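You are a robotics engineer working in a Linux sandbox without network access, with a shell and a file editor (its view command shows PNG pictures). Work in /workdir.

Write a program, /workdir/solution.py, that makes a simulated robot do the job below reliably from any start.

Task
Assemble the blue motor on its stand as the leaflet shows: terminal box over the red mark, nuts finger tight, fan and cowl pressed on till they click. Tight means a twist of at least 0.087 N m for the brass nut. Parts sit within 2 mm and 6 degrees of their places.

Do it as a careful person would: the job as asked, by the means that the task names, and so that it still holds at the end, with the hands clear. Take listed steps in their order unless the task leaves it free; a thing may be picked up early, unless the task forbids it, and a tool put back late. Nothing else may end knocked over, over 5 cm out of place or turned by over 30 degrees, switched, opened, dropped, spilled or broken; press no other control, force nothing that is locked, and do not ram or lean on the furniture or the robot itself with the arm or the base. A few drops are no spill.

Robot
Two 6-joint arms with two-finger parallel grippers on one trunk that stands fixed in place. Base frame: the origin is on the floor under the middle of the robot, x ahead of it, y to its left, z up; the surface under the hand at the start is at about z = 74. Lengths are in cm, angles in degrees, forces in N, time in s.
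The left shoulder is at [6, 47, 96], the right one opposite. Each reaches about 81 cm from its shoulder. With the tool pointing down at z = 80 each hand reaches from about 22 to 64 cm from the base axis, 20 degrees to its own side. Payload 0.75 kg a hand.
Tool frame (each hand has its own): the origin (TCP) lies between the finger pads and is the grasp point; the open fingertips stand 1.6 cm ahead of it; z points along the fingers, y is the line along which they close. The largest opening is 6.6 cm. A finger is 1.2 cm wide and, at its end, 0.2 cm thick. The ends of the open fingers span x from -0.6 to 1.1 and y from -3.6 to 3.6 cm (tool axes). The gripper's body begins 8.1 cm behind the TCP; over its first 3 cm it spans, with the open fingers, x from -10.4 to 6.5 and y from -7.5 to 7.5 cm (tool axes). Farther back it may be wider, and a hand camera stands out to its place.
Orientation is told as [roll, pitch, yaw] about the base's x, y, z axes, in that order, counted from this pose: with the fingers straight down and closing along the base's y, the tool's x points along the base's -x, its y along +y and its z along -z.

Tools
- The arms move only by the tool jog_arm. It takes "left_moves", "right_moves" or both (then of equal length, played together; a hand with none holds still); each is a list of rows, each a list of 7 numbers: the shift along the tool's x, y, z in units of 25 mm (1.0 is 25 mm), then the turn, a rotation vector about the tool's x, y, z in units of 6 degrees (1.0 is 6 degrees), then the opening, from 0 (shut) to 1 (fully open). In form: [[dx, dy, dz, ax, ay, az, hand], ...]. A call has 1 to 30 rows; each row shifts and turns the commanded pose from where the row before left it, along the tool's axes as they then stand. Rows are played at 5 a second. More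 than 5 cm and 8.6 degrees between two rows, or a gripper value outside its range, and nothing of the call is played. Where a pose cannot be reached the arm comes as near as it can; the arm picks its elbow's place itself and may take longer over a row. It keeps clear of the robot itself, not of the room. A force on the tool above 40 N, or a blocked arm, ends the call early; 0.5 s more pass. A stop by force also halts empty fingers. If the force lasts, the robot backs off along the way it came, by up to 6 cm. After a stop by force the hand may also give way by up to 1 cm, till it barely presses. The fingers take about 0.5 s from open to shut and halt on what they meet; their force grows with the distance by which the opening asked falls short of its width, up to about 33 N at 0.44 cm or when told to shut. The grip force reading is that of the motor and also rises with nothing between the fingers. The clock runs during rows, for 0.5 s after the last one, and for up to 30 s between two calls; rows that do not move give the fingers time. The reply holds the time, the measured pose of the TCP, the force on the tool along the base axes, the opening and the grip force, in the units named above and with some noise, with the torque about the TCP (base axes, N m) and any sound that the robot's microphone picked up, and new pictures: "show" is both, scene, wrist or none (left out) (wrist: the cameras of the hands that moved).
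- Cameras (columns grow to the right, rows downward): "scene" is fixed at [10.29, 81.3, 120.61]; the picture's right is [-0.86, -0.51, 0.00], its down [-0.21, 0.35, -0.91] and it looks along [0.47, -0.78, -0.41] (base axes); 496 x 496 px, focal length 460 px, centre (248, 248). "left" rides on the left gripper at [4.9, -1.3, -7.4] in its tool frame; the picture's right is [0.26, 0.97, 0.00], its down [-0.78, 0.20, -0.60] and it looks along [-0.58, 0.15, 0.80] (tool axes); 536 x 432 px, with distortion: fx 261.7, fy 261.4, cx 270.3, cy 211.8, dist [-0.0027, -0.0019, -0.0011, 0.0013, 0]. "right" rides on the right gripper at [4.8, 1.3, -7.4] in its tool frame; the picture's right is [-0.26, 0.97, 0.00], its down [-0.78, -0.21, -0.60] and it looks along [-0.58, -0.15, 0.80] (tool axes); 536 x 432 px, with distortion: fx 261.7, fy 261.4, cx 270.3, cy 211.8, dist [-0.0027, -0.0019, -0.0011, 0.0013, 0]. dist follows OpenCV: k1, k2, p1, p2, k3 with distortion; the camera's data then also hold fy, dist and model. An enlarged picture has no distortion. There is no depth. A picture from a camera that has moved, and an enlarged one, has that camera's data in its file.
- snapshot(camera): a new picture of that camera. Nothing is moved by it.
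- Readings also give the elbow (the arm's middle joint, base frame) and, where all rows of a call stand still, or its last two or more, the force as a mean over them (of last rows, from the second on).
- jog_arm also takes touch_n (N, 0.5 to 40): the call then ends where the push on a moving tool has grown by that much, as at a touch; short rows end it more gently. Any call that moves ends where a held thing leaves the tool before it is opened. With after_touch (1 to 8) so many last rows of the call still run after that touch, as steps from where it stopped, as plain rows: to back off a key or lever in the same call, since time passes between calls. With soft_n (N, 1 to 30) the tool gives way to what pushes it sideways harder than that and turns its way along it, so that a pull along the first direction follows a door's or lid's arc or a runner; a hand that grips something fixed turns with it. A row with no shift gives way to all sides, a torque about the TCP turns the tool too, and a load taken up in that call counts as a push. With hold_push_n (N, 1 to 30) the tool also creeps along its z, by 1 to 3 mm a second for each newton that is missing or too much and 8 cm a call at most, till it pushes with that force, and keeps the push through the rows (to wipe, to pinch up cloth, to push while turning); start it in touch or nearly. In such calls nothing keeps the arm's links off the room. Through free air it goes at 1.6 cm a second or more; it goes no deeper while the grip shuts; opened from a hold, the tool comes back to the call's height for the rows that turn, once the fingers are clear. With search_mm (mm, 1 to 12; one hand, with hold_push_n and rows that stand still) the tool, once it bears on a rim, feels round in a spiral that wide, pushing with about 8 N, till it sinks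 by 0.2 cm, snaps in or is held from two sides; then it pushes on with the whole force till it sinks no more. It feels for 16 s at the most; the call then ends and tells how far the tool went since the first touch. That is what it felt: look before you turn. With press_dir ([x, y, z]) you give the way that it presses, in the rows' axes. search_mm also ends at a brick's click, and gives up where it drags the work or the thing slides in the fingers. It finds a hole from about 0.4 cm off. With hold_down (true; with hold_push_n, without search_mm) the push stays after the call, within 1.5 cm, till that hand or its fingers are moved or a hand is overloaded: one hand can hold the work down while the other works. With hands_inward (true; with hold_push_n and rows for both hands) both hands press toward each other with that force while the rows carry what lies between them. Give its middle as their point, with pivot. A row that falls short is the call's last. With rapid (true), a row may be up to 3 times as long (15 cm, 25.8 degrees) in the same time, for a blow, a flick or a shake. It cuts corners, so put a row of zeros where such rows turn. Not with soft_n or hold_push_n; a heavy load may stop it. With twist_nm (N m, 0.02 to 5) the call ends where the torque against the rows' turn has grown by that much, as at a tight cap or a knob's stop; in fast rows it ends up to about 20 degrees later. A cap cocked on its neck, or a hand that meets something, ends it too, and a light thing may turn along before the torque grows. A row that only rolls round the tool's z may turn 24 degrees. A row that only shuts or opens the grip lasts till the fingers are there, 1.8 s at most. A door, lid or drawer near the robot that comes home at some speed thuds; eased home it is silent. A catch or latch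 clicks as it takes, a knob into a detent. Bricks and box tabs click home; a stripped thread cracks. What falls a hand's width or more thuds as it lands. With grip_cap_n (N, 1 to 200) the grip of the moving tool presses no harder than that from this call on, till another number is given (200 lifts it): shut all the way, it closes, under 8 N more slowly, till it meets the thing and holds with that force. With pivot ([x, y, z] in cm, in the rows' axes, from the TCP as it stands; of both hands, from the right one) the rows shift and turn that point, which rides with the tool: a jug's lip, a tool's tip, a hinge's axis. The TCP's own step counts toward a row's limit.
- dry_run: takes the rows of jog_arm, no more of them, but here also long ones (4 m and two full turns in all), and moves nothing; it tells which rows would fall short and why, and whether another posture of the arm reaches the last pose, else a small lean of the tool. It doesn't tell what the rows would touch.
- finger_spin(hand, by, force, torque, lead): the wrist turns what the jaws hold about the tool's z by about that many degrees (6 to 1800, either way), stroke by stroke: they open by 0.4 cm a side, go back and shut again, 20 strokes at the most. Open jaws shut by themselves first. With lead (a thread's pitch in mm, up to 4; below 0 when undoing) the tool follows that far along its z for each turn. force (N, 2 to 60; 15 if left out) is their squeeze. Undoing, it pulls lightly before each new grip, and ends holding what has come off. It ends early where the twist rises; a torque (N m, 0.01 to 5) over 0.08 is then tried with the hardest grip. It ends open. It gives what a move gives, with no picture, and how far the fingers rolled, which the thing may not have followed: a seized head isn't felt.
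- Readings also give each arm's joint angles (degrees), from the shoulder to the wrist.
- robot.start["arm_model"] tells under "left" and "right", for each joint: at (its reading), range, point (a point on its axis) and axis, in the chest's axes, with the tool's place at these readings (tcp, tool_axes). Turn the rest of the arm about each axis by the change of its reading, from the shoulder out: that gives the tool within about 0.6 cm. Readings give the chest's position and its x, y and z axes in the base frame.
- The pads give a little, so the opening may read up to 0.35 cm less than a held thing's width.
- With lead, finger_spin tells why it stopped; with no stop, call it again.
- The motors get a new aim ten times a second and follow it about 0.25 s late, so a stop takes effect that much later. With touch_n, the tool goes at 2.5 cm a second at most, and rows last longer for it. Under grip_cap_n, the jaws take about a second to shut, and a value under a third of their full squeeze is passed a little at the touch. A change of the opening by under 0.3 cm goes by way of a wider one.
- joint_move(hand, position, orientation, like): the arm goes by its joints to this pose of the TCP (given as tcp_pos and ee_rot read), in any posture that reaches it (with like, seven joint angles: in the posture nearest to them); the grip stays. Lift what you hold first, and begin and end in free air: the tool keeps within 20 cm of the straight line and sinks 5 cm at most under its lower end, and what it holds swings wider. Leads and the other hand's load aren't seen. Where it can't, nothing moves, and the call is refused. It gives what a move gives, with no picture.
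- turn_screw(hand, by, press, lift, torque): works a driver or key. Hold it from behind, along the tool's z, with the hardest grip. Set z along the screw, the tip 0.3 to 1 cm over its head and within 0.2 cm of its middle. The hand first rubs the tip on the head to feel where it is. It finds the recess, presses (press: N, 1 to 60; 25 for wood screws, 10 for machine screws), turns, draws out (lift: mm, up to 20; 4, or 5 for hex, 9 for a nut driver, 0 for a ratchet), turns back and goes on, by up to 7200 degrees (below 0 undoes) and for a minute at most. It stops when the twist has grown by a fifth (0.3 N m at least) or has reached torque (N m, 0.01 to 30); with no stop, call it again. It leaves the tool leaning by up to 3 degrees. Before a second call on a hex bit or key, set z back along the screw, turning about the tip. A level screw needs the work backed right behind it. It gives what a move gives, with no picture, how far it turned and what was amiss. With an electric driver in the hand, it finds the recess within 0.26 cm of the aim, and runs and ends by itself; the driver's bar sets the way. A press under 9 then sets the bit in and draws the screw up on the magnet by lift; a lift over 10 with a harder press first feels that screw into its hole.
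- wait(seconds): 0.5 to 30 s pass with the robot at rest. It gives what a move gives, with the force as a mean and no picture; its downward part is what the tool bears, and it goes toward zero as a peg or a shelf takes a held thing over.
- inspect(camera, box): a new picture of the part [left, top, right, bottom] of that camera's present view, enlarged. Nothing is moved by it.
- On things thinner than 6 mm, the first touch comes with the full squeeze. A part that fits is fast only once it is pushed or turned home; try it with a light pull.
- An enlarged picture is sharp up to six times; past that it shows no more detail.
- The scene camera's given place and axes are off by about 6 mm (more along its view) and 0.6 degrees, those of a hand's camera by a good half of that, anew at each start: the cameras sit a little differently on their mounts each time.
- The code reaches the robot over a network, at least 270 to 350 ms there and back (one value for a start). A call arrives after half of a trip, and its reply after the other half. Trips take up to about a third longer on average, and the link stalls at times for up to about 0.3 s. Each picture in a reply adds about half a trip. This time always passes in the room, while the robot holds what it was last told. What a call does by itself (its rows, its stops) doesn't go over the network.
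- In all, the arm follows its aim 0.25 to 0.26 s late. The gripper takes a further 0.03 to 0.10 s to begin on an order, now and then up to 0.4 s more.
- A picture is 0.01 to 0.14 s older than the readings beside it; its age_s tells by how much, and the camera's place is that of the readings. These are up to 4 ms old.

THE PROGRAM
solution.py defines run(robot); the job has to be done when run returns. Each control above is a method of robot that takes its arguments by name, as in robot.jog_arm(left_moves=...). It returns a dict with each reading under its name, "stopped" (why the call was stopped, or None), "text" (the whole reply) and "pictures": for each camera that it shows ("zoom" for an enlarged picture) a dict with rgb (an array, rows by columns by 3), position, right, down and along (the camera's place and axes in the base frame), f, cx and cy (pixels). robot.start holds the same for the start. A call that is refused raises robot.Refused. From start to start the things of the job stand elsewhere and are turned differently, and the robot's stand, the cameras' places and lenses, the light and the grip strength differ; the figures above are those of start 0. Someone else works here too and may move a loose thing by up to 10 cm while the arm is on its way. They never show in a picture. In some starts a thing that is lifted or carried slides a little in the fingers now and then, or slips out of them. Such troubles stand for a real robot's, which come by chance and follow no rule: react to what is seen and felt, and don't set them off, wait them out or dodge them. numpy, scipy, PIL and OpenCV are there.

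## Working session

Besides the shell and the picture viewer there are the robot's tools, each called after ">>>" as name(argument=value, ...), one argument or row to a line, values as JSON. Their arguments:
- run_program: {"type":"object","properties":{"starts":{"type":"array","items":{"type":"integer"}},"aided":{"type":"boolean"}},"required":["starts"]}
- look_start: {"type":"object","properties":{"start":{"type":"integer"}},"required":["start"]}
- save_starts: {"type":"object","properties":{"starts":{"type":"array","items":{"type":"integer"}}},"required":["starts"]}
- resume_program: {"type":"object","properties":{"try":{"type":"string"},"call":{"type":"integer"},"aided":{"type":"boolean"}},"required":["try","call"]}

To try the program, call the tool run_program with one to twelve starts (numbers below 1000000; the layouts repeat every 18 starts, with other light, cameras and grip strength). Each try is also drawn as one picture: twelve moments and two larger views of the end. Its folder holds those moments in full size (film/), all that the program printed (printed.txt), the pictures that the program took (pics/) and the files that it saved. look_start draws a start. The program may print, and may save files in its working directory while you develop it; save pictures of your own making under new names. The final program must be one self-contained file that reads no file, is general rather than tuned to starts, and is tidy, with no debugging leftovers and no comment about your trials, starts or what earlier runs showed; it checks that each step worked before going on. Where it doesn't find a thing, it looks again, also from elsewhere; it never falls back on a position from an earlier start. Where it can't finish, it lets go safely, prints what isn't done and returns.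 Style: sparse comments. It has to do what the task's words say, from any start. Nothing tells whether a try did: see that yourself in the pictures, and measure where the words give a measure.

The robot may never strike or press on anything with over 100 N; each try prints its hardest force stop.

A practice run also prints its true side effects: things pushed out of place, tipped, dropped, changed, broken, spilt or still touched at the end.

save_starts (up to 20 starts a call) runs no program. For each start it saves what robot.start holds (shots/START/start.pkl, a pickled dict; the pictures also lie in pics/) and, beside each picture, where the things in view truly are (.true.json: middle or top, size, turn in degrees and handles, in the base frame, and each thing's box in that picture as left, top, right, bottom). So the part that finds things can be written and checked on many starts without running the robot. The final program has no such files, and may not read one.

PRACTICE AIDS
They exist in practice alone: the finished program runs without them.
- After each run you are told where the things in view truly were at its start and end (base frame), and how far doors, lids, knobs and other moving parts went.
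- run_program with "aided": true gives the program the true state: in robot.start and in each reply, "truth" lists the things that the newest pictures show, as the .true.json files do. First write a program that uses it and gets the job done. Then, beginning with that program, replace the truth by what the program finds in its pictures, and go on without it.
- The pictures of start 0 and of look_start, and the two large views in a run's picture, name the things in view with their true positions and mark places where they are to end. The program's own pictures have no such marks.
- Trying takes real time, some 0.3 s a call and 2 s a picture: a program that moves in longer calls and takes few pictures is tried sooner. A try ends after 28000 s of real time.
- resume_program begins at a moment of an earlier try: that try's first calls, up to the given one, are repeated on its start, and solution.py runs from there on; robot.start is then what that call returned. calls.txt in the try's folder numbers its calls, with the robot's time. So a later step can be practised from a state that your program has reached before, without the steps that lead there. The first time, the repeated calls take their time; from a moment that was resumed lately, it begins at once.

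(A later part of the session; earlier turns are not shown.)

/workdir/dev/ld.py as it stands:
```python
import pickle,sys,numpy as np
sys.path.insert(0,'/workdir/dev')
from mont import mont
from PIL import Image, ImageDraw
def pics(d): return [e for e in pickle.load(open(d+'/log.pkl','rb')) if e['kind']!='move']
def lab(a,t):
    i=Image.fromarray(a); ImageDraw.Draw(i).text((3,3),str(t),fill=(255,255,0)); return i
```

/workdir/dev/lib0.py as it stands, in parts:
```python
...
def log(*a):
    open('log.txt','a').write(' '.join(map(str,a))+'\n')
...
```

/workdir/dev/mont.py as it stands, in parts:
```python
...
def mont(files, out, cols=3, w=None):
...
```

```bash
cd /workdir && cat src/e_world.py; cat dev/eng.py; cat dev/t8.py
```

```text
# ---------------------------------------------------------------- what is where

# Unknowns of an arm: joint offsets, camera mount, sag, and play that differs from pose to pose.
PLAY_DOUBT = np.array([0.04, 0.05, 0.07, 0.1, 0.1, 0.1])
ARM_DOUBT = np.r_[0.6, 0.5, 0.6, 3, 1.2, 3, [0.25] * 3, [0.35] * 3, 0.25, 0.25, 0.4, PLAY_DOUBT]
SLOT = {'left': slice(0, 21), 'right': slice(21, 42), 'scene': slice(42, 48), 'stand': slice(48, 54)}


class World:
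    """Estimates the errors of arms and cameras together with the poses of the things that they see."""

    def __init__(self, robot):
        self.robot = robot
        self.x = np.zeros(54)
        self.cov = np.diag(np.r_[ARM_DOUBT, ARM_DOUBT, [0.7] * 3, [0.6] * 3, 2, 2, 0.03, 0.01, 0.01, 4] ** 2)
        self.hands = {name: Hand(robot, name, self.x[SLOT[name]]) for name in ('left', 'right')}
        self.stand_guess = np.eye(4)
        self.stand = Thing(STAND, 'stand', np.eye(4))
        self.things = []
        self.first_views = {name: self.view(name, picture) for name, picture in robot.start['pictures'].items()}

    def anchor(self, name, x=None, joints=None):
        x = self.x if x is None else x
        if name == 'bench':
            return np.eye(4)
        if name == 'stand':
            return nudged(self.stand_guess, x[SLOT[name]])
        return self.hands[name].tool(joints and joints[name], x[SLOT[name]])

    def pose(self, thing):
        return self.anchor(thing.anchor) @ thing.local

    def camera(self, view, x=None):
        x = self.x if x is None else x
        if view.name == 'scene':
            return nudged(view.read, x[SLOT['scene']])
        return self.anchor(view.name, x, view.joints) @ self.hands[view.name].eye(x[SLOT[view.name]])

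    def motor(self):
        return [self.stand] + [t for t in self.things if t.anchor == 'stand']

    def fingers(self, hand):
        return [Thing(None, hand.name, frame([0, side * hand.gap / 2, 0]), spread(0.01, 0.01, 0.1, 0.1), shape)
                for side, shape in FINGERTIPS.items()]

    def forget_play(self, hand, scale=1.0):
        at = np.arange(54)[SLOT[hand.name]][15:]
        self.x[at] = self.cov[at] = self.cov[:, at] = 0
        self.cov[at, at] = (PLAY_DOUBT * scale) ** 2

    def view(self, name, picture):
        view = View(picture)
        view.name, view.joints = name, {n: hand.q for n, hand in self.hands.items()}
        if name in self.hands:
            hand = self.hands[name]
            hand.q = view.joints[name] = hand.joints_at(view.read @ inv(hand.mount), hand.q)
            for side in (-1, 1):
                corners = np.array([[(x, side * (y + hand.gap / 2), z) for x in (x0, x1) for y in (y0, y1)]
                                    for z, x0, x1, y0, y1 in FINGER])
                uv = view.pixels(carry(inv(hand.eye()), corners))
                for a, b in zip(uv, uv[1:]):
                    cv2.fillConvexPoly(view.free, cv2.convexHull(np.r_[a, b].astype(np.int32)), 0)
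            view.free = cv2.erode(view.free, np.ones((2 * int(1.5 + view.f / 250) + 1,) * 2, np.uint8))
        view.pose = self.camera(view)
        return view

    def look(self, name, point=None, radius=None):
        """A new picture, enlarged round a point if one is given."""
        if point is None:
            return self.view(name, self.robot.snapshot(camera=name)['pictures'][name])
        whole = self.first_views[name]
        pose = self.hands[name].tool() @ self.hands[name].eye() if name in self.hands else self.camera(whole)
        local = carry(inv(pose), point)
        half = whole.size * np.clip(radius * whole.f / max(local[2], 1) / whole.size[1], 1 / 12, 0.49)
        middle = np.clip(whole.pixels(local), half, whole.size - half)
        box = [int(round(v)) for v in (*(middle - half), *(middle + half))]
        return self.view(name, self.robot.inspect(camera=name, box=box)['pictures']['zoom'])

    def fit(self, view, things, learn=True, search=0.0, start=None):
        """Draws the things' edges onto those of the picture and leaves on each how well it then matches.

        The first thing is sought up to `search` cm away. Returns a function that makes the outcome the new belief.
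        """
        loose = [t for t in things if t.doubt is not None]
        slots = {t: slice(54 + 6 * i, 60 + 6 * i) for i, t in enumerate(loose)}
        cov = block_diag(self.cov if learn else np.eye(54) * 1e-10, *[t.doubt + np.eye(6) * 1e-10 for t in loose])
        prior = np.linalg.inv(cov)
        d = np.zeros(len(cov))
        if start is not None:
            d[:54] = start

        def anchors(x):
            into = inv(self.camera(view, x))
            return {name: into @ self.anchor(name, x, view.joints) for name in {t.anchor for t in things}}

        def poses():
            at = anchors(self.x + d[:54])
            return [at[t.anchor] @ (nudged(t.local, d[slots[t]]) if t in slots else t.local) for t in things]

        base = anchors(self.x)
        drift = {name: np.zeros((6, len(d))) for name in base}
        for name in ({view.name} | set(base)) & set(SLOT) if learn else ():
            for i in range(54)[SLOT[name]]:
                for key, moved in anchors(self.x + 0.01 * np.eye(54)[i]).items():
                    drift[key][:, i] = gap_to(np.eye(4), moved @ inv(base[key])) * 100
        levers = []
        for t, M in zip(things, poses()):
            lever = drift[t.anchor].copy()
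            if t in slots:
                R = base[t.anchor][:3, :3]
                lever[:, slots[t]] = np.block([[R, np.radians(np.cross(M[:3, 3], R.T)).T], [0 * R, R]])
            levers.append(lever)

        def outlines():
            placed = list(zip(things, poses()))
            return [view.edges_of(t.shape, M, [(o.shape, N) for o, N in placed if o is not t and o.kind])
                    for t, M in placed]

        seen = outlines()
        if search and len(seen[0][0]) > 10:
            M, rows = poses()[0], seen[0][0]
            middle = carry(M, rows[:, :3].mean(0))
            grid = np.array([(x, y, 0) for x in range(-15, 16) for y in range(-15, 16)]) * search / 15
            score = view.likeness(rows, M, grid, max(1.5, search / 15 * view.f / middle[2]))
            shift = grid[np.argmax(score * (1 - 0.1 * (grid ** 2).sum(1) / search ** 2))]
            across = np.c_[np.eye(2), -middle[:2] / middle[2]]
            J = np.c_[across, np.radians(np.cross(middle, across))] @ levers[0]
            d += cov @ J.T @ np.linalg.solve(J @ cov @ J.T + 1e-6 * np.eye(2), shift[:2])
        for turn, width in enumerate((5, 5, 4, 3, 3, 2, 2, 1.5, 1.2, 1.2)):
            if turn == 5 or (search and turn == 0):
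                seen = outlines()
            H, b = prior.copy(), -prior @ d
            for t, M, lever, (rows, share) in zip(things, poses(), levers, seen):
                t.match, t.seen = 0.0, share
                if len(rows) < 8:
                    continue
                local = carry(M, rows[:, :3])
                normals = view.normals(local, rows[:, 3:6] @ M[:3, :3].T)
                scale = view.f / local[:, 2]
                sigma = np.hypot(width, 0.008 * width * scale)
                offsets, strength = view.edges_across(view.pixels(local), normals, int(2.3 * sigma.mean()) + 1)
                pull = strength * np.exp(-0.5 * (offsets / sigma[:, None]) ** 2)
                total = pull.sum(1) + 1e-9
                weight = rows[:, 9] * total / (total + 0.25) / (3 * sigma ** 2)
                g = np.c_[normals, -(normals * local[:, :2]).sum(1) / local[:, 2]] * scale[:, None]
                J = np.c_[g, np.radians(np.cross(local, g))]
                H += lever.T @ (J.T @ (J * weight[:, None])) @ lever
                b += lever.T @ (J.T @ (weight * (pull * offsets).sum(1) / total))
                t.match = float(np.average(np.minimum(2 * pull.max(1), 1), weights=rows[:, 9]))
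            d += np.linalg.solve(H, b)
        for t, M in zip(things, poses()):
            t.tint = float(view.tint(t.shape, M)[0])

        def accept():
            after = np.linalg.inv(H)
            if learn:
                self.x += d[:54]
                self.cov = (after[:54, :54] + after[:54, :54].T) / 2
                view.pose = self.camera(view)
            for thing, slot in slots.items():
                thing.local, thing.doubt = nudged(thing.local, d[slot]), after[slot, slot]
        return accept

    def detect(self, view, kind, centre, radius, count=1, fallen=False):
        """Things of this kind that lie near centre, the best matching first."""
        turns = np.arange(0, kind.period, 25 / kind.radius ** 0.7 if kind is not NUT else 15) if kind.period else [0]
        if fallen and kind.lying:
            lying = frame(-rot_y(90)[:, 2] * kind.height / 2, rot_y(90))
            rests = [frame(UP * (z + kind.lying), rot_z(a)) @ lying for z in kind.levels
                     for a in np.arange(0, 360, 16 / kind.span ** 0.5)]
        else:
            rests = [frame(UP * z, rot_z(a)) for z in kind.levels[:None if fallen else 1] for a in turns]
        step = float(np.clip(0.16 * kind.span ** 0.6, 0.15, 0.4))
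        found = []
        for T in view.candidates(kind.shape, rests, np.asarray(centre), radius, step, 2 * count + 3):
            thing = Thing(kind, 'bench', T, spread(0.5, 0.12, 0.3, 8))
            self.fit(view, [thing], learn=False)()
            if thing.match > 0.6 and thing.tint > 0.5 and thing.seen > 0.5:
                found.append(thing)
        best = []
        for thing in sorted(found, key=lambda t: -t.match):
            if all(norm(self.middle(thing) - self.middle(other)) > 1.3 * kind.radius for other in best):
                best.append(thing)
        return best[:count]

    def middle(self, thing):
        return carry(self.pose(thing), UP * thing.kind.height / 2)
import glob
for _f in sorted(glob.glob('/workdir/src/*.py')): exec(compile(open(_f).read(),_f,'exec'))
from ld import *
np.set_printoptions(precision=2,suppress=True,linewidth=160)
def overlay(v,items,scale=1):
    im=cv2.resize(v.rgb,None,fx=scale,fy=scale,interpolation=cv2.INTER_CUBIC)
    for sh,T in items:
        r=sh.outline(carry(inv(T),v.pose[:3,3])); uv=v.project(carry(T,r[:,:3]))
        for (a,b),ok in zip((uv+.5)*scale-.5,v.shows(uv)):
            if ok: im[int(round(b)),int(round(a))]=(0,255,0)
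    return im
def dark(v):
    g=cv2.GaussianBlur(v.rgb,(0,0),1.5).max(2)
    m=cv2.morphologyEx((g<45).astype(np.uint8),cv2.MORPH_OPEN,np.ones((9,9),np.uint8))
    n,l=cv2.connectedComponents(m); b=set(l[-1])|set(l[:,0])|set(l[:,-1]); b.discard(0)
    v.free=1-cv2.dilate(np.isin(l,list(b)).astype(np.uint8),np.ones((9,9),np.uint8))
def field(v,s):
    a=(v.gx**2-v.gy**2).sum(2); b=2*(v.gx*v.gy).sum(2); e=(v.gx**2+v.gy**2).sum(2)+(4*v.grain)**2
    return cv2.GaussianBlur(np.dstack([a/e,b/e])*v.free[...,None],(0,0),s)
def samples(v,sh,T):
    M=inv(v.pose)@T; r=sh.outline(inv(M)[:3,3]); X=carry(M,r[:,:3]); uv=v.pixels(X); n=v.normals(X,r[:,3:6]@M[:3,:3].T); k=v.shows(uv)
    return r[k],X[k],uv[k],n[k],M
def coarse(v,sh,T,rad=60,s=3):
    r,X,uv,n,M=samples(v,sh,T); F=cv2.copyMakeBorder(field(v,s),rad,rad,rad,rad,cv2.BORDER_CONSTANT); acc=np.zeros((2*rad+1,2*rad+1))
    for (a,b),(nx,ny),w in zip(np.rint(uv).astype(int),n,r[:,9]): acc+=F[b:b+2*rad+1,a:a+2*rad+1]@np.array([nx*nx-ny*ny,2*nx*ny],np.float32)*w
    j,i=np.unravel_index(acc.argmax(),acc.shape); d=np.array([i-rad,j-rad,0])*X[:,2].mean()/v.f
    v.pose=shifted(v.pose,-v.pose[:3,:3]@d)
def lin(v,sh,T,sig):
    r,X,uv,n,M=samples(v,sh,T); off,st=v.edges_across(uv,n,int(2.5*sig)+2)
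    w=st*np.exp(-.5*(off/sig)**2); tot=w.sum(1); res=(w*off).sum(1)/(tot+1e-9); wt=tot/(tot+.25)*r[:,9]
    g=np.c_[n,-(n*X[:,:2]).sum(1)/X[:,2]]*v.f/X[:,2:]; g=g@M[:3,:3]
    return r,g,np.c_[g,np.radians(np.cross(r[:,:3],g))],res,wt
def camfit(v,sh,T,sigs=(6,6,5,4,4,3,3,2,2,2,1.5,1.5,1,1,1),prior=(1,1,1,.3,.3,.3)):
    for sig in sigs:
        r,g,J,res,wt=lin(v,sh,T,sig); d=np.linalg.solve(J.T@(J*wt[:,None])+np.diag(prior)*sig**2*3,J.T@(wt*res))
        v.pose=T@inv(nudged(np.eye(4),d))@inv(T)@v.pose
    return wt.sum()/r[:,9].sum()
def dims(vs,sh,T,sig=1.5,fix=()):
    labs=sorted(set(sh.labels)); idx=np.array([labs.index(l) for l in sh.labels]); n=2*len(labs); H=np.zeros((n,n)); b=np.zeros(n); seen=np.zeros(len(labs)); got=seen.copy()
    for v in vs:
        r,g,J,res,wt=lin(v,sh,T,sig); k=idx[r[:,10].astype(int)]; A=np.zeros((len(r),n)); o=unit(r[:,6:9]*[1,1,0]); ring=np.array([labs[i][0]=='ring' for i in k]); o[ring]=np.cross(r[ring,3:6],UP)
        A[np.arange(len(r)),2*k]=(g*o).sum(1); A[np.arange(len(r)),2*k+1]=g[:,2]
        H+=A.T@(A*wt[:,None]); b+=A.T@(wt*res); np.add.at(seen,k,r[:,9]); np.add.at(got,k,wt)
    C=np.linalg.inv(H+np.eye(n)*300); d=C@b
    for i,l in enumerate(labs):
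        if seen[i]>5: print('%s(%.2f,%.2f)->(%.3f,%.3f) %.2f'%(l[0][0],l[1],l[2],l[1]+d[2*i],l[2]+d[2*i+1],got[i]/seen[i]),end=' | ')
    print()
def vote(vs,T,at,rr,zz,step=0.01,hide=None):
    """edge energy of circles (r,z) round a vertical axis, over all views"""
    R,Z=np.meshgrid(np.arange(*rr,step),np.arange(zz[1],zz[0],-step)); acc=np.zeros(R.shape)
    for v in vs:
        M=inv(v.pose)@T; F=field(v,0.3)
        for a in np.linspace(0,2*np.pi,48,endpoint=False):
            c,s=np.cos(a),np.sin(a); X=carry(M,np.dstack([at[0]+R*c,at[1]+R*s,Z])); uv=v.pixels(X).astype(np.float32)
            n=v.normals(X.reshape(-1,3)[[R.size//2+R.shape[1]//2]],(M[:3,:3]@[-s,c,0])[None])[0]
            acc+=np.maximum(cv2.remap(F,uv,None,cv2.INTER_LINEAR)@[n[0]**2-n[1]**2,2*n[0]*n[1]],0)**2
    return R,Z,acc
from eng import *
import time,json
class Fake: pass
ims=[]
for s in range(18):
    r=Fake(); r.start=pickle.load(open(f'/workdir/shots/{s}/start.pkl','rb')); w=World(r); t0=time.time(); out=[]
    for n,h in w.hands.items():
        v=w.first_views[n]; m=v.free; v.free=m*0+1; f=w.fingers(h); w.fit(v,f,search=0.8)(); out.append((np.array([t.match for t in f]),h.errors[6:9].copy())); v.free=m; v.cache={}
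        if s<2: v=w.view(n,r.start['pictures'][n]); im=v.rgb.copy(); im[...,1][v.free==0]+=40; ims.append(lab(im,s))
    v=w.first_views['scene']; f=w.detect(v,STAND,[50,5],24)
    print(s,*out[0],*out[1],[(t.local[:3,3],round(heading(t.local[:,0]),1),round(t.match,2),round(t.tint,2)) for t in f],round(time.time()-t0,1))
mont(ims,'/tmp/a.png',4,400)
```

```bash
cd /workdir && cat dev/lib0.py dev/ld.py dev/mont.py; cat solution.py | tail -60; ls runs/006_start2 runs/005_start2 | head -40; head -c 2500 truth_all.txt
```

```text
import math, time, pickle
import numpy as np, cv2
from scipy.spatial.transform import Rotation as Rot
R0=np.diag([-1.,1.,-1.])
SH={'left':np.array([6,47,96.]),'right':np.array([6,-47,96.])}
SG={'left':-1,'right':1}
CAM={'left':np.array([4.9,-1.3,-7.4]),'right':np.array([4.8,1.3,-7.4])}
def rv(v): return Rot.from_rotvec(np.radians(v)).as_matrix()
def vr(R): return np.degrees(Rot.from_matrix(R).as_rotvec())
def Rz(a): return rv([0,0,a])
def Ry(a): return rv([0,a,0])
def pose(r,h): return np.array(r[h+'_tcp_pos'],float), Rot.from_euler('xyz',r[h+'_ee_rot'],degrees=True).as_matrix()@R0
def joints(r,h): return np.array(r[h+'_joint angles'])[[0,1,3,4,5,6]]
def ori(yaw,tilt=0,head=None):
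    head=yaw if head is None else head
    return Rz(head)@Ry(-tilt)@Rz(yaw-head)@R0
def fk(h,q):
    s=SG[h]; A=Rz(s*q[0])@Ry(q[1]); B=A@Ry(q[2]); R=B@Rz(s*q[3])@Ry(q[4])@Rz(s*q[5])
    return SH[h]+A@[6,0,30]+B[:,2]*30+R[:,2]*20,R
def ik(h,p,R):
    s=SG[h]; w=p-20*R[:,2]-SH[h]; psi=np.degrees(np.arctan2(w[1],w[0])); d=np.linalg.norm(w); a=math.hypot(6,30)
    if d>a+29.9: return None
    bend=np.degrees(np.arccos((d*d-a*a-900)/(60*a))); up=np.degrees(np.arccos((d*d+a*a-900)/(2*a*d)))
    q2=np.degrees(np.arccos(w[2]/d))-up-11.31; q3=bend+11.31
    M=(Rz(psi)@Ry(q2+q3)).T@R
    q5=np.degrees(np.arccos(M[2,2])); q4=np.degrees(np.arctan2(M[1,2],M[0,2])); q6=np.degrees(np.arctan2(M[2,1],-M[2,0]))
    q=np.array([s*psi,q2,q3,s*q4,q5,s*q6])
    if q2>67 or q5>123 or abs(q6)>172 or abs(q4)>100: return None
    return q
LOG=[]
def log(*a):
    open('log.txt','a').write(' '.join(map(str,a))+'\n')
class Arm:
    def __init__(s,robot,h):
        s.robot,s.h=robot,h; s.r=robot.start; s.p,s.R=pose(s.r,h); s.g=1.0
    def rows(s,p,R,step=2.5,n=None):
        p=np.array(p,float); w=vr(s.R.T@R)
        n=n or max(1,math.ceil(np.linalg.norm(p-s.p)/step),math.ceil(np.linalg.norm(w)/8))
        out=[];d=(p-s.p)/n
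        for i in range(n):
            out.append([*map(float,s.R.T@d/2.5),*map(float,w/n/6),float(s.g)]); s.R=s.R@rv(w/n)
        s.p=p; return out
    def play(s,rows,tag='',**k):
        while rows:
            s.r=s.robot.jog_arm(**{s.h+'_moves':rows[:30]},**k); rows=rows[30:]
        p,R=pose(s.r,s.h)
        log(tag,'t',s.r['clock'],'cmd',s.p.round(2),'err',(p-s.p).round(2),vr(R@s.R.T).round(1),'F',s.r[s.h+'_force'],'q',s.r[s.h+'_joint angles'],'gap',s.r[s.h+'_finger_gap'],s.r['stopped'] or '')
        LOG.append(dict(kind='move',h=s.h,tag=tag,p=s.p.copy(),R=s.R.copy(),r={k:v for k,v in s.r.items() if k!='pictures'}))
        return s.r
    def go(s,p,R=None,tag='',step=2.5,hold=0,**k):
        return s.play(s.rows(p,s.R if R is None else R,step)+[[0,0,0,0,0,0,s.g]]*hold,tag,**k)
    def goj(s,p,R,tag='',hold=0):
        q0=ik(s.h,s.p,s.R); q1=ik(s.h,np.array(p,float),R); rows=[]
        n=int(np.abs(q1-q0).max()/5)+1
        for i in range(n): rows+=s.rows(*fk(s.h,q0+(q1-q0)*(i+1)/n),step=4)
        return s.play(rows+[[0,0,0,0,0,0,s.g]]*hold,tag)
def proj(pic,X):
    d=np.array(X,float)-pic['position']; z=d@pic['along']
    return np.stack([pic['cx']+pic['f']*(d@pic['right'])/z,pic['cy']+pic['f']*(d@pic['down'])/z],-1),z
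def shot(robot,cam,tag,X=None,rad=None,arm=None,base=None):
    if base is None:
        r=robot.snapshot(camera=cam); base=r['pictures'][cam]
        LOG.append(dict(kind='pic',cam=cam,tag=tag,pic=base,truth=r.get('truth'),r={k:v for k,v in arm.r.items() if k!='pictures'} if arm else None))
    if X is not None:
        uv,z=proj(base,X); H,W=base['rgb'].shape[:2]; hh=min(max(rad*base['f']/z,H/12),H/2-1); hw=hh*W/H
        u=np.clip(uv[0],hw,W-hw); v=np.clip(uv[1],hh,H-hh)
        r=robot.inspect(camera=cam,box=[int(u-hw),int(v-hh),int(u+hw),int(v+hh)])
        LOG.append(dict(kind='zoom',cam=cam,tag=tag,pic=r['pictures']['zoom'],truth=r.get('truth'),r={k:v for k,v in arm.r.items() if k!='pictures'} if arm else None))
    return base
def save(): pickle.dump(LOG,open('log.pkl','wb'))
import pickle,sys,numpy as np
sys.path.insert(0,'/workdir/dev')
from mont import mont
from PIL import Image, ImageDraw
def pics(d): return [e for e in pickle.load(open(d+'/log.pkl','rb')) if e['kind']!='move']
def lab(a,t):
    i=Image.fromarray(a); ImageDraw.Draw(i).text((3,3),str(t),fill=(255,255,0)); return i
import sys
from PIL import Image, ImageDraw
def mont(files, out, cols=3, w=None):
    ims=[Image.open(f).convert('RGB') if isinstance(f,str) else f for f in files]
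    if w: ims=[i.resize((w,int(i.height*w/i.width)),Image.LANCZOS) for i in ims]
    W=max(i.width for i in ims); H=max(i.height for i in ims)
    rows=(len(ims)+cols-1)//cols
    M=Image.new('RGB',(W*min(cols,len(ims)),H*rows))
    for k,i in enumerate(ims):
        M.paste(i,(W*(k%cols),H*(k//cols)))
        if isinstance(files[k],str): ImageDraw.Draw(M).text((W*(k%cols)+3,H*(k//cols)+2),files[k].split('/')[-1][:-4],fill=(255,255,0))
    M.save(out)
if __name__=='__main__':
    mont(sys.argv[4:],sys.argv[1],int(sys.argv[2]),int(sys.argv[3]) or None)
        p=np.array(p,float); w=vr(s.R.T@R)
        n=n or max(1,math.ceil(np.linalg.norm(p-s.p)/step),math.ceil(np.linalg.norm(w)/8))
        out=[];d=(p-s.p)/n
        for i in range(n):
            out.append([*map(float,s.R.T@d/2.5),*map(float,w/n/6),float(s.g)]); s.R=s.R@rv(w/n)
        s.p=p; return out
    def play(s,rows,tag='',**k):
        while rows:
            s.r=s.robot.jog_arm(**{s.h+'_moves':rows[:30]},**k); rows=rows[30:]
        p,R=pose(s.r,s.h)
        log(tag,'t',s.r['clock'],'cmd',s.p.round(2),'err',(p-s.p).round(2),vr(R@s.R.T).round(1),'F',s.r[s.h+'_force'],'q',s.r[s.h+'_joint angles'],'gap',s.r[s.h+'_finger_gap'],s.r['stopped'] or '')
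        LOG.append(dict(kind='move',h=s.h,tag=tag,p=s.p.copy(),R=s.R.copy(),r={k:v for k,v in s.r.items() if k!='pictures'}))
        return s.r
    def go(s,p,R=None,tag='',step=2.5,hold=0,**k):
        return s.play(s.rows(p,s.R if R is None else R,step)+[[0,0,0,0,0,0,s.g]]*hold,tag,**k)
    def goj(s,p,R,tag='',hold=0):
        q0=ik(s.h,s.p,s.R); q1=ik(s.h,np.array(p,float),R); rows=[]
        n=int(np.abs(q1-q0).max()/5)+1
        for i in range(n): rows+=s.rows(*fk(s.h,q0+(q1-q0)*(i+1)/n),step=4)
        return s.play(rows+[[0,0,0,0,0,0,s.g]]*hold,tag)
def proj(pic,X):
    d=np.array(X,float)-pic['position']; z=d@pic['along']
    return np.stack([pic['cx']+pic['f']*(d@pic['right'])/z,pic['cy']+pic['f']*(d@pic['down'])/z],-1),z
def shot(robot,cam,tag,X=None,rad=None,arm=None,base=None):
    if base is None:
        r=robot.snapshot(camera=cam); base=r['pictures'][cam]
        LOG.append(dict(kind='pic',cam=cam,tag=tag,pic=base,truth=r.get('truth'),r={k:v for k,v in arm.r.items() if k!='pictures'} if arm else None))
    if X is not None:
        uv,z=proj(base,X); H,W=base['rgb'].shape[:2]; hh=min(max(rad*base['f']/z,H/12),H/2-1); hw=hh*W/H
        u=np.clip(uv[0],hw,W-hw); v=np.clip(uv[1],hh,H-hh)
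        r=robot.inspect(camera=cam,box=[int(u-hw),int(v-hh),int(u+hw),int(v+hh)])
        LOG.append(dict(kind='zoom',cam=cam,tag=tag,pic=r['pictures']['zoom'],truth=r.get('truth'),r={k:v for k,v in arm.r.items() if k!='pictures'} if arm else None))
    return base
def save(): pickle.dump(LOG,open('log.pkl','wb'))
def run(robot):
    L=Arm(robot,'left'); Rr=Arm(robot,'right')
    L.goj([36,18,94],ori(-30)); Rr.goj([36,-14,94],ori(30))
    for g in (1,0.6,0.3,0.1,0,1):
        for a in (L,Rr):
            a.g=g; a.go(a.p,tag='g',hold=3)
            if g<1 or len(LOG)<12: shot(robot,a.h,'tips',a.p+a.R[:,2]*1.3,max(1.5,3.3*g+0.5),a)
    Rr.goj([33,-13,93],ori(90,62,90),hold=3)
    for yaw in (0,-90,90):
        L.goj([36,8,92],ori(yaw),hold=4); b=shot(robot,'right','hand',L.p+[0,0,3],6,L)
    Rr.goj([35,-25,100],ori(0))
    rng=np.random.default_rng(0)
    for p in ([49,13,90],[38,38,82]):
        L.goj(p,ori(-30),hold=2); q0=ik('left',L.p,L.R); d=np.zeros(6); vel=np.ones(6)
        for i in range(70):
            vel=np.where(rng.random(6)<0.12,-vel,vel); vel=np.where(np.abs(d)>1.6,-np.sign(d),vel)
            d+=vel*rng.random(6)**2*np.array([.3,.6,.6,.5,.5,.5])
            L.go(*fk('left',q0+d),tag='step',hold=1)
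    L.goj([46,36,79],ori(-10),hold=2)
    r=L.go([46,36,74],tag='touch',step=0.3,touch_n=8); log(r['text'])
    r=L.go(L.p,tag='after',hold=2)
    r=L.go(L.p+[0,0,4],tag='up',hold=2)
    log(robot.dry_run(left_moves=[[0,0,0,0,0,0,1]])['text'])
    r=robot.joint_move(hand='left',position=[46,36,82],orientation=[0,0,-10]); log(r['text'][:300])
    L.p,L.R=np.array([46,36,82.]),ori(-10); L.go(L.p,tag='jm',hold=2)
    save()
runs/005_start2:
calls.txt
film
film.png
log.pkl
log.txt
pics
printed.txt
solution.py

runs/006_start2:
calls.txt
film
film.png
log.pkl
log.txt
pics
printed.txt
solution.py
--- 0 [35.87, 28.19, 103.5] [35.12, -3.14, 101.49] [0.01, -0.0, 96.0] [ 10.29  81.3  120.61] [ 0.4701 -0.7835 -0.4064] 459.7 261.7 (432, 536, 3) (496, 496, 3)
   rotor [72.8, 35.4, 76.0] [4.0, 4.0, 13.5] 0.0 90 [73.3, 78.7] 
   spacer ring [52.2, 39.9, 75.9] [2.5, 2.5, 0.4] -94.0 0 [75.7, 76.1] 
   ball bearing [51.4, 33.9, 75.4] [2.6, 2.6, 0.8] -94.0 0 [75.0, 75.8] 
   ball bearing [50.9, 27.9, 75.4] [2.6, 2.6, 0.8] -94.0 0 [75.0, 75.8] 
   stator [64.6, -4.9, 77.3] [11.8, 10.6, 6.6] 96.0 0 [74.0, 80.6] 
   end shield [61.3, -21.4, 75.1] [8.9, 8.9, 2.1] -104.0 0 [74.0, 76.1] 
   run capacitor [48.5, 17.4, 76.6] [2.5, 2.5, 5.2] 70.0 0 [74.0, 79.2] 
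   tie rod washer [56.1, 40.8, 76.0] [1.4, 1.4, 0.2] -94.0 0 [75.9, 76.1] 
   tie rod washer [55.7, 36.0, 76.0] [1.4, 1.4, 0.2] -94.0 0 [75.9, 76.1] 
   tie rod washer [55.4, 31.2, 76.0] [1.4, 1.4, 0.2] -94.0 0 [75.9, 76.1] 
   tie rod washer [55.0, 26.4, 76.0] [1.4, 1.4, 0.2] -94.0 0 [75.9, 76.1] 
   cooling fan [74.3, 40.4, 75.0] [6.8, 6.8, 2.1] -65.0 0 [74.0, 76.1] 
   fan cowl [48.4, -18.2, 76.1] [8.4, 8.4, 4.1] -112.0 0 [74.0, 78.1] 
   brass nut [48.2, 39.7, 75.5] [1.2, 1.4, 1.1] -107.0 0 [75.0, 76.1] 
   brass nut [46.3, 25.4, 75.5] [1.2, 1.4, 1.1] 108.0 0 [75.0, 76.1] 
   brass nut [47.1, 33.3, 75.5] [1.2, 1.4, 1.1] 111.0 0 [75.0, 76.1] 
--- 1 [44.37, 35.72, 100.77] [35.04, -3.39, 98.45] [0.0, 0.01, 96.01] [  5.49  87.99 109.19] [ 0.4487 -0.861  -0.2395] 591.7 261.7 (432, 536, 3) (496, 496, 3)
   rotor [56.7, 37.6, 76.0] [4.0, 4.0, 13.5] -174.0 90 [73.3, 78.7] 
   spacer ring [32.7, 34.1, 75.9] [2.5, 2.5, 0.4] -88.0 0 [75.7, 76.1] 
   ball bearing [32.6, 28.1, 75.4] [2.6, 2.6, 0.8] -88.0 0 [75.0, 75.8] 
   ball bearing [32.8, 22.1, 75.4] [2.6, 2.6, 0.8] -88.0 0 [75.0, 75.8] 
   stator [56.3, -22.5, 77.3] [11.8, 10.6, 6.6] -91.0 0 [74.0, 80.6] 
   end shield [40.0, -12.8, 75.1] [8.9, 8.9, 2.1] 5.0 0 [74.0, 76.1] 
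   run capacitor [32.2, 2.2, 76.6] [2.5, 2.5, 5.2] 110.0 0 [74.0, 79.2] 
   tie rod washer [36.5, 35.5, 76.0] [1.4, 1.4, 0.2] -88.0 0 [75.9, 76.1] 
   tie rod washer [36.7, 30.7, 76.0] [1.4, 1.4, 0.2] -88.0 0 [75.9, 76.1] 
   tie rod washer [36.9, 25.9, 76.0] [1.4, 1.4, 0.2] -88.0 0 [75.9, 76.1] 
   tie rod washer [37.1, 21.1, 76.0] [1.4, 1.4, 0.2] -88.0 0 [75.9, 76.1] 
   cooling fan [45.2, 35.8, 75.0] [6.8, 6.8, 2.1] -70.0 0 [74.0, 76.1] 
   fan cowl [35.9, -28.2, 76.1] [8.4, 8.4, 4.1] -7.0 0 [74.0, 78.1] 
   brass nut [28.5, 34.2, 75.5] [1.2, 1.4, 1.1] 42.0 0 [75.0, 76.1] 
   brass nut [28.7, 
```

View /workdir/start0/pics/000_scene.png

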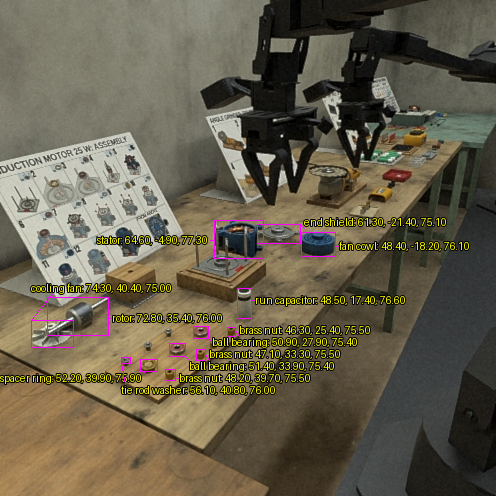

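```bash
cd /workdir && cat > dev/map.py <<'E'
import re,numpy as np
from PIL import Image,ImageDraw
from mont import mont
ST=[(59.5,9),(44.7,5.5),(49.5,12.7),(45.8,-2.8),(45.5,9.9),(50.5,6),(49.5,13),(49.8,7.8),(43.8,6.7),(45,2.3),(45.2,-10.3),(50.5,11),(49,7.2),(52.9,14),(44.3,-5.2),(49.5,8.6),(48.8,7.8),(48.9,15.6)]
ims=[];S=3.2
def P(x,y): return (60-y)*S,(85-x)*S
for blk in open('/workdir/truth_all.txt').read().split('--- ')[1:]:
    L=blk.strip().split('\n'); s=int(L[0].split()[0]); im=Image.new('RGB',(int(110*S),int(68*S)),'white'); d=ImageDraw.Draw(im)
    def C(x,y,r,c,f=None): u,v=P(x,y); d.ellipse([u-r*S,v-r*S,u+r*S,v+r*S],outline=c,fill=f)
    C(6,47,59.5,'gray');C(6,-47,59.5,'gray'); x,y=ST[s]; d.rectangle([*P(x+7,y+7),*P(x-7,y-7)],outline='brown')
    for l in L[1:]:
        n=l.split('[')[0].strip(); a=[eval(t) for t in re.findall(r'\[[^\]]*\]',l)]
        col={'rotor':'red','stator':'blue','end shield':'gray','fan cowl':'cyan','cooling fan':'green','run capacitor':'black'}.get(n,'orange')
        C(a[0][0],a[0][1],a[1][0]/2,col,col)
    d.text((3,3),str(s),fill='black'); d.rectangle([0,0,im.width-1,im.height-1],outline='black'); ims.append(im)
mont(ims,'/tmp/a.png',4)
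E
cd dev && python map.py
```

```text
(no output)
```

View /tmp/a.png

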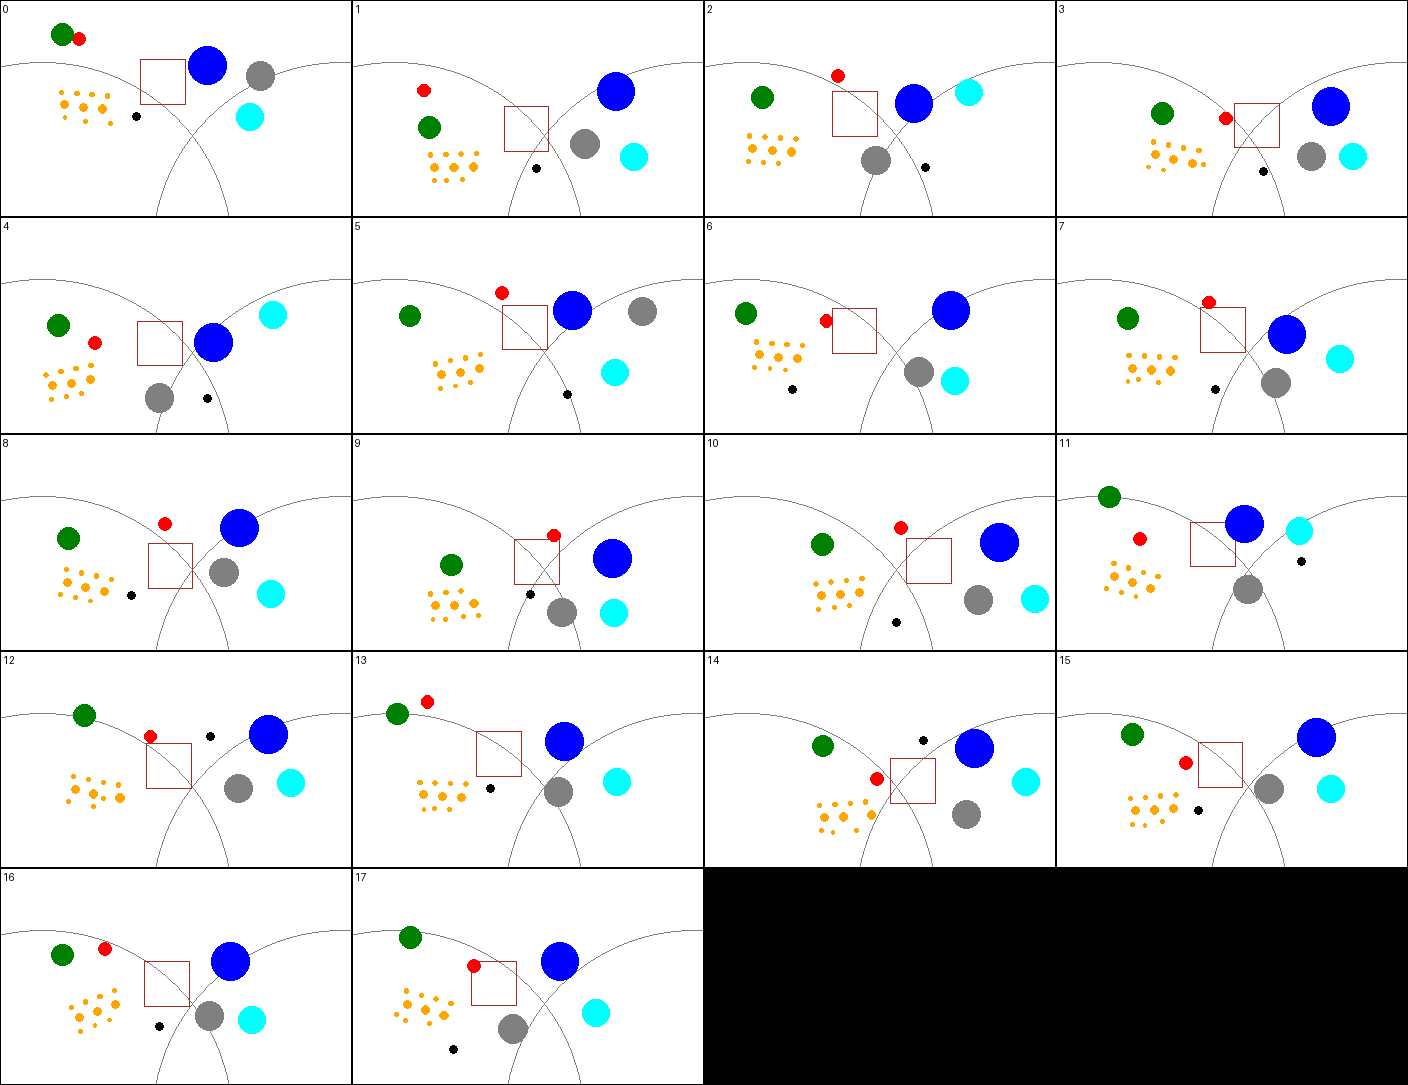

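```bash
cd /workdir && ls runs/006_start2/pics | head -8; cat runs/006_start2/pics/$(ls runs/006_start2/pics | grep json | sed -n 5p); echo; head -8 runs/006_start2/calls.txt | cut -c1-200; cat runs/006_start2/printed.txt | head; du -sh runs/*; df -h /workdir | tail -1; python - <<'E'
import pickle,json,glob
L=pickle.load(open('/workdir/runs/005_start2/log.pkl','rb'))
for e in L:
    if e.get('truth'):
        for t in e['truth']:
            if 'stator' in str(t) or 'rotor' in str(t): print(t)
        break
print([e for e in L if e['kind']=='move'][3]['r']['text'])
E
```

```text
000_left.json
000_left.png
000_right.json
000_right.png
000_scene.json
000_scene.png
005_left.json
005_left.png
{"position": [31.21, 19.51, 101.7], "right": [0.2604, 0.9655, 0.0001], "down": [0.7733, -0.2086, 0.5987], "along": [0.5781, -0.1558, -0.8009], "f": 581.0, "cx": 281.4, "cy": 296.3, "age_s": 0.031}
1 1.5 s jog_arm
2 5.0 s jog_arm
3 6.7 s jog_arm
4 7.0 s snapshot
5 7.6 s inspect
6 9.5 s jog_arm
7 9.8 s snapshot
8 10.3 s inspect
1.1M	runs/002_start0
9.1M	runs/003_start2
6.9M	runs/004_start2
124M	runs/005_start2
31M	runs/006_start2
/dev/vda        252G  1.6G   80G   2% /
{'name': 'rotor', 'centre': [61.2, 18.2, 80.7], 'size': [4.0, 4.0, 13.5], 'yaw': 150.0, 'tilt': 0, 'foot_top_z': [74.0, 87.5]}
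{'name': 'stator', 'centre': [52.6, -5.6, 77.3], 'size': [11.8, 10.6, 6.6], 'yaw': -154.0, 'tilt': 0, 'foot_top_z': [74.0, 80.6]}
clock: 26.5
left_tcp_pos: [36.19, 27.02, 105.72]
left_ee_rot: [0.3, 0.8, 0.0]
left_force: [2.2, -1.3, 1.7]
left_mean force: [1.64, -0.96, 0.91]
left_wrist_torque: [0.0, 0.06, 0.0]
left_finger_gap: 6.6
left_finger_force: 0.0
left_joint angles: [33.4, 1.0, 0.0, 89.4, 0.2, 90.5, 33.3]
left_elbow: [11.41, 43.38, 125.87]
right_tcp_pos: [40.88, -13.29, 90.02]
right_ee_rot: [0.5, -24.4, 41.4]
right_force: [5.3, 5.7, -1.4]
right_mean force: [4.71, 5.27, -1.92]
right_wrist_torque: [0.01, 0.07, -0.02]
right_finger_gap: 6.6
right_finger_force: 0.1
right_joint angles: [44.3, 16.5, 0.0, 103.3, -1.2, 35.9, 3.6]
right_elbow: [16.19, -37.12, 123.1]
right joints allow a turn about the tool's z of: [170.0, -180.0]
chest position: [-0.0, 0.01, 95.99]
chest axes: [[1.0, 0.0, 0.0], [0.0, 1.0, 0.0], [0.0, 0.0, 1.0]]
```

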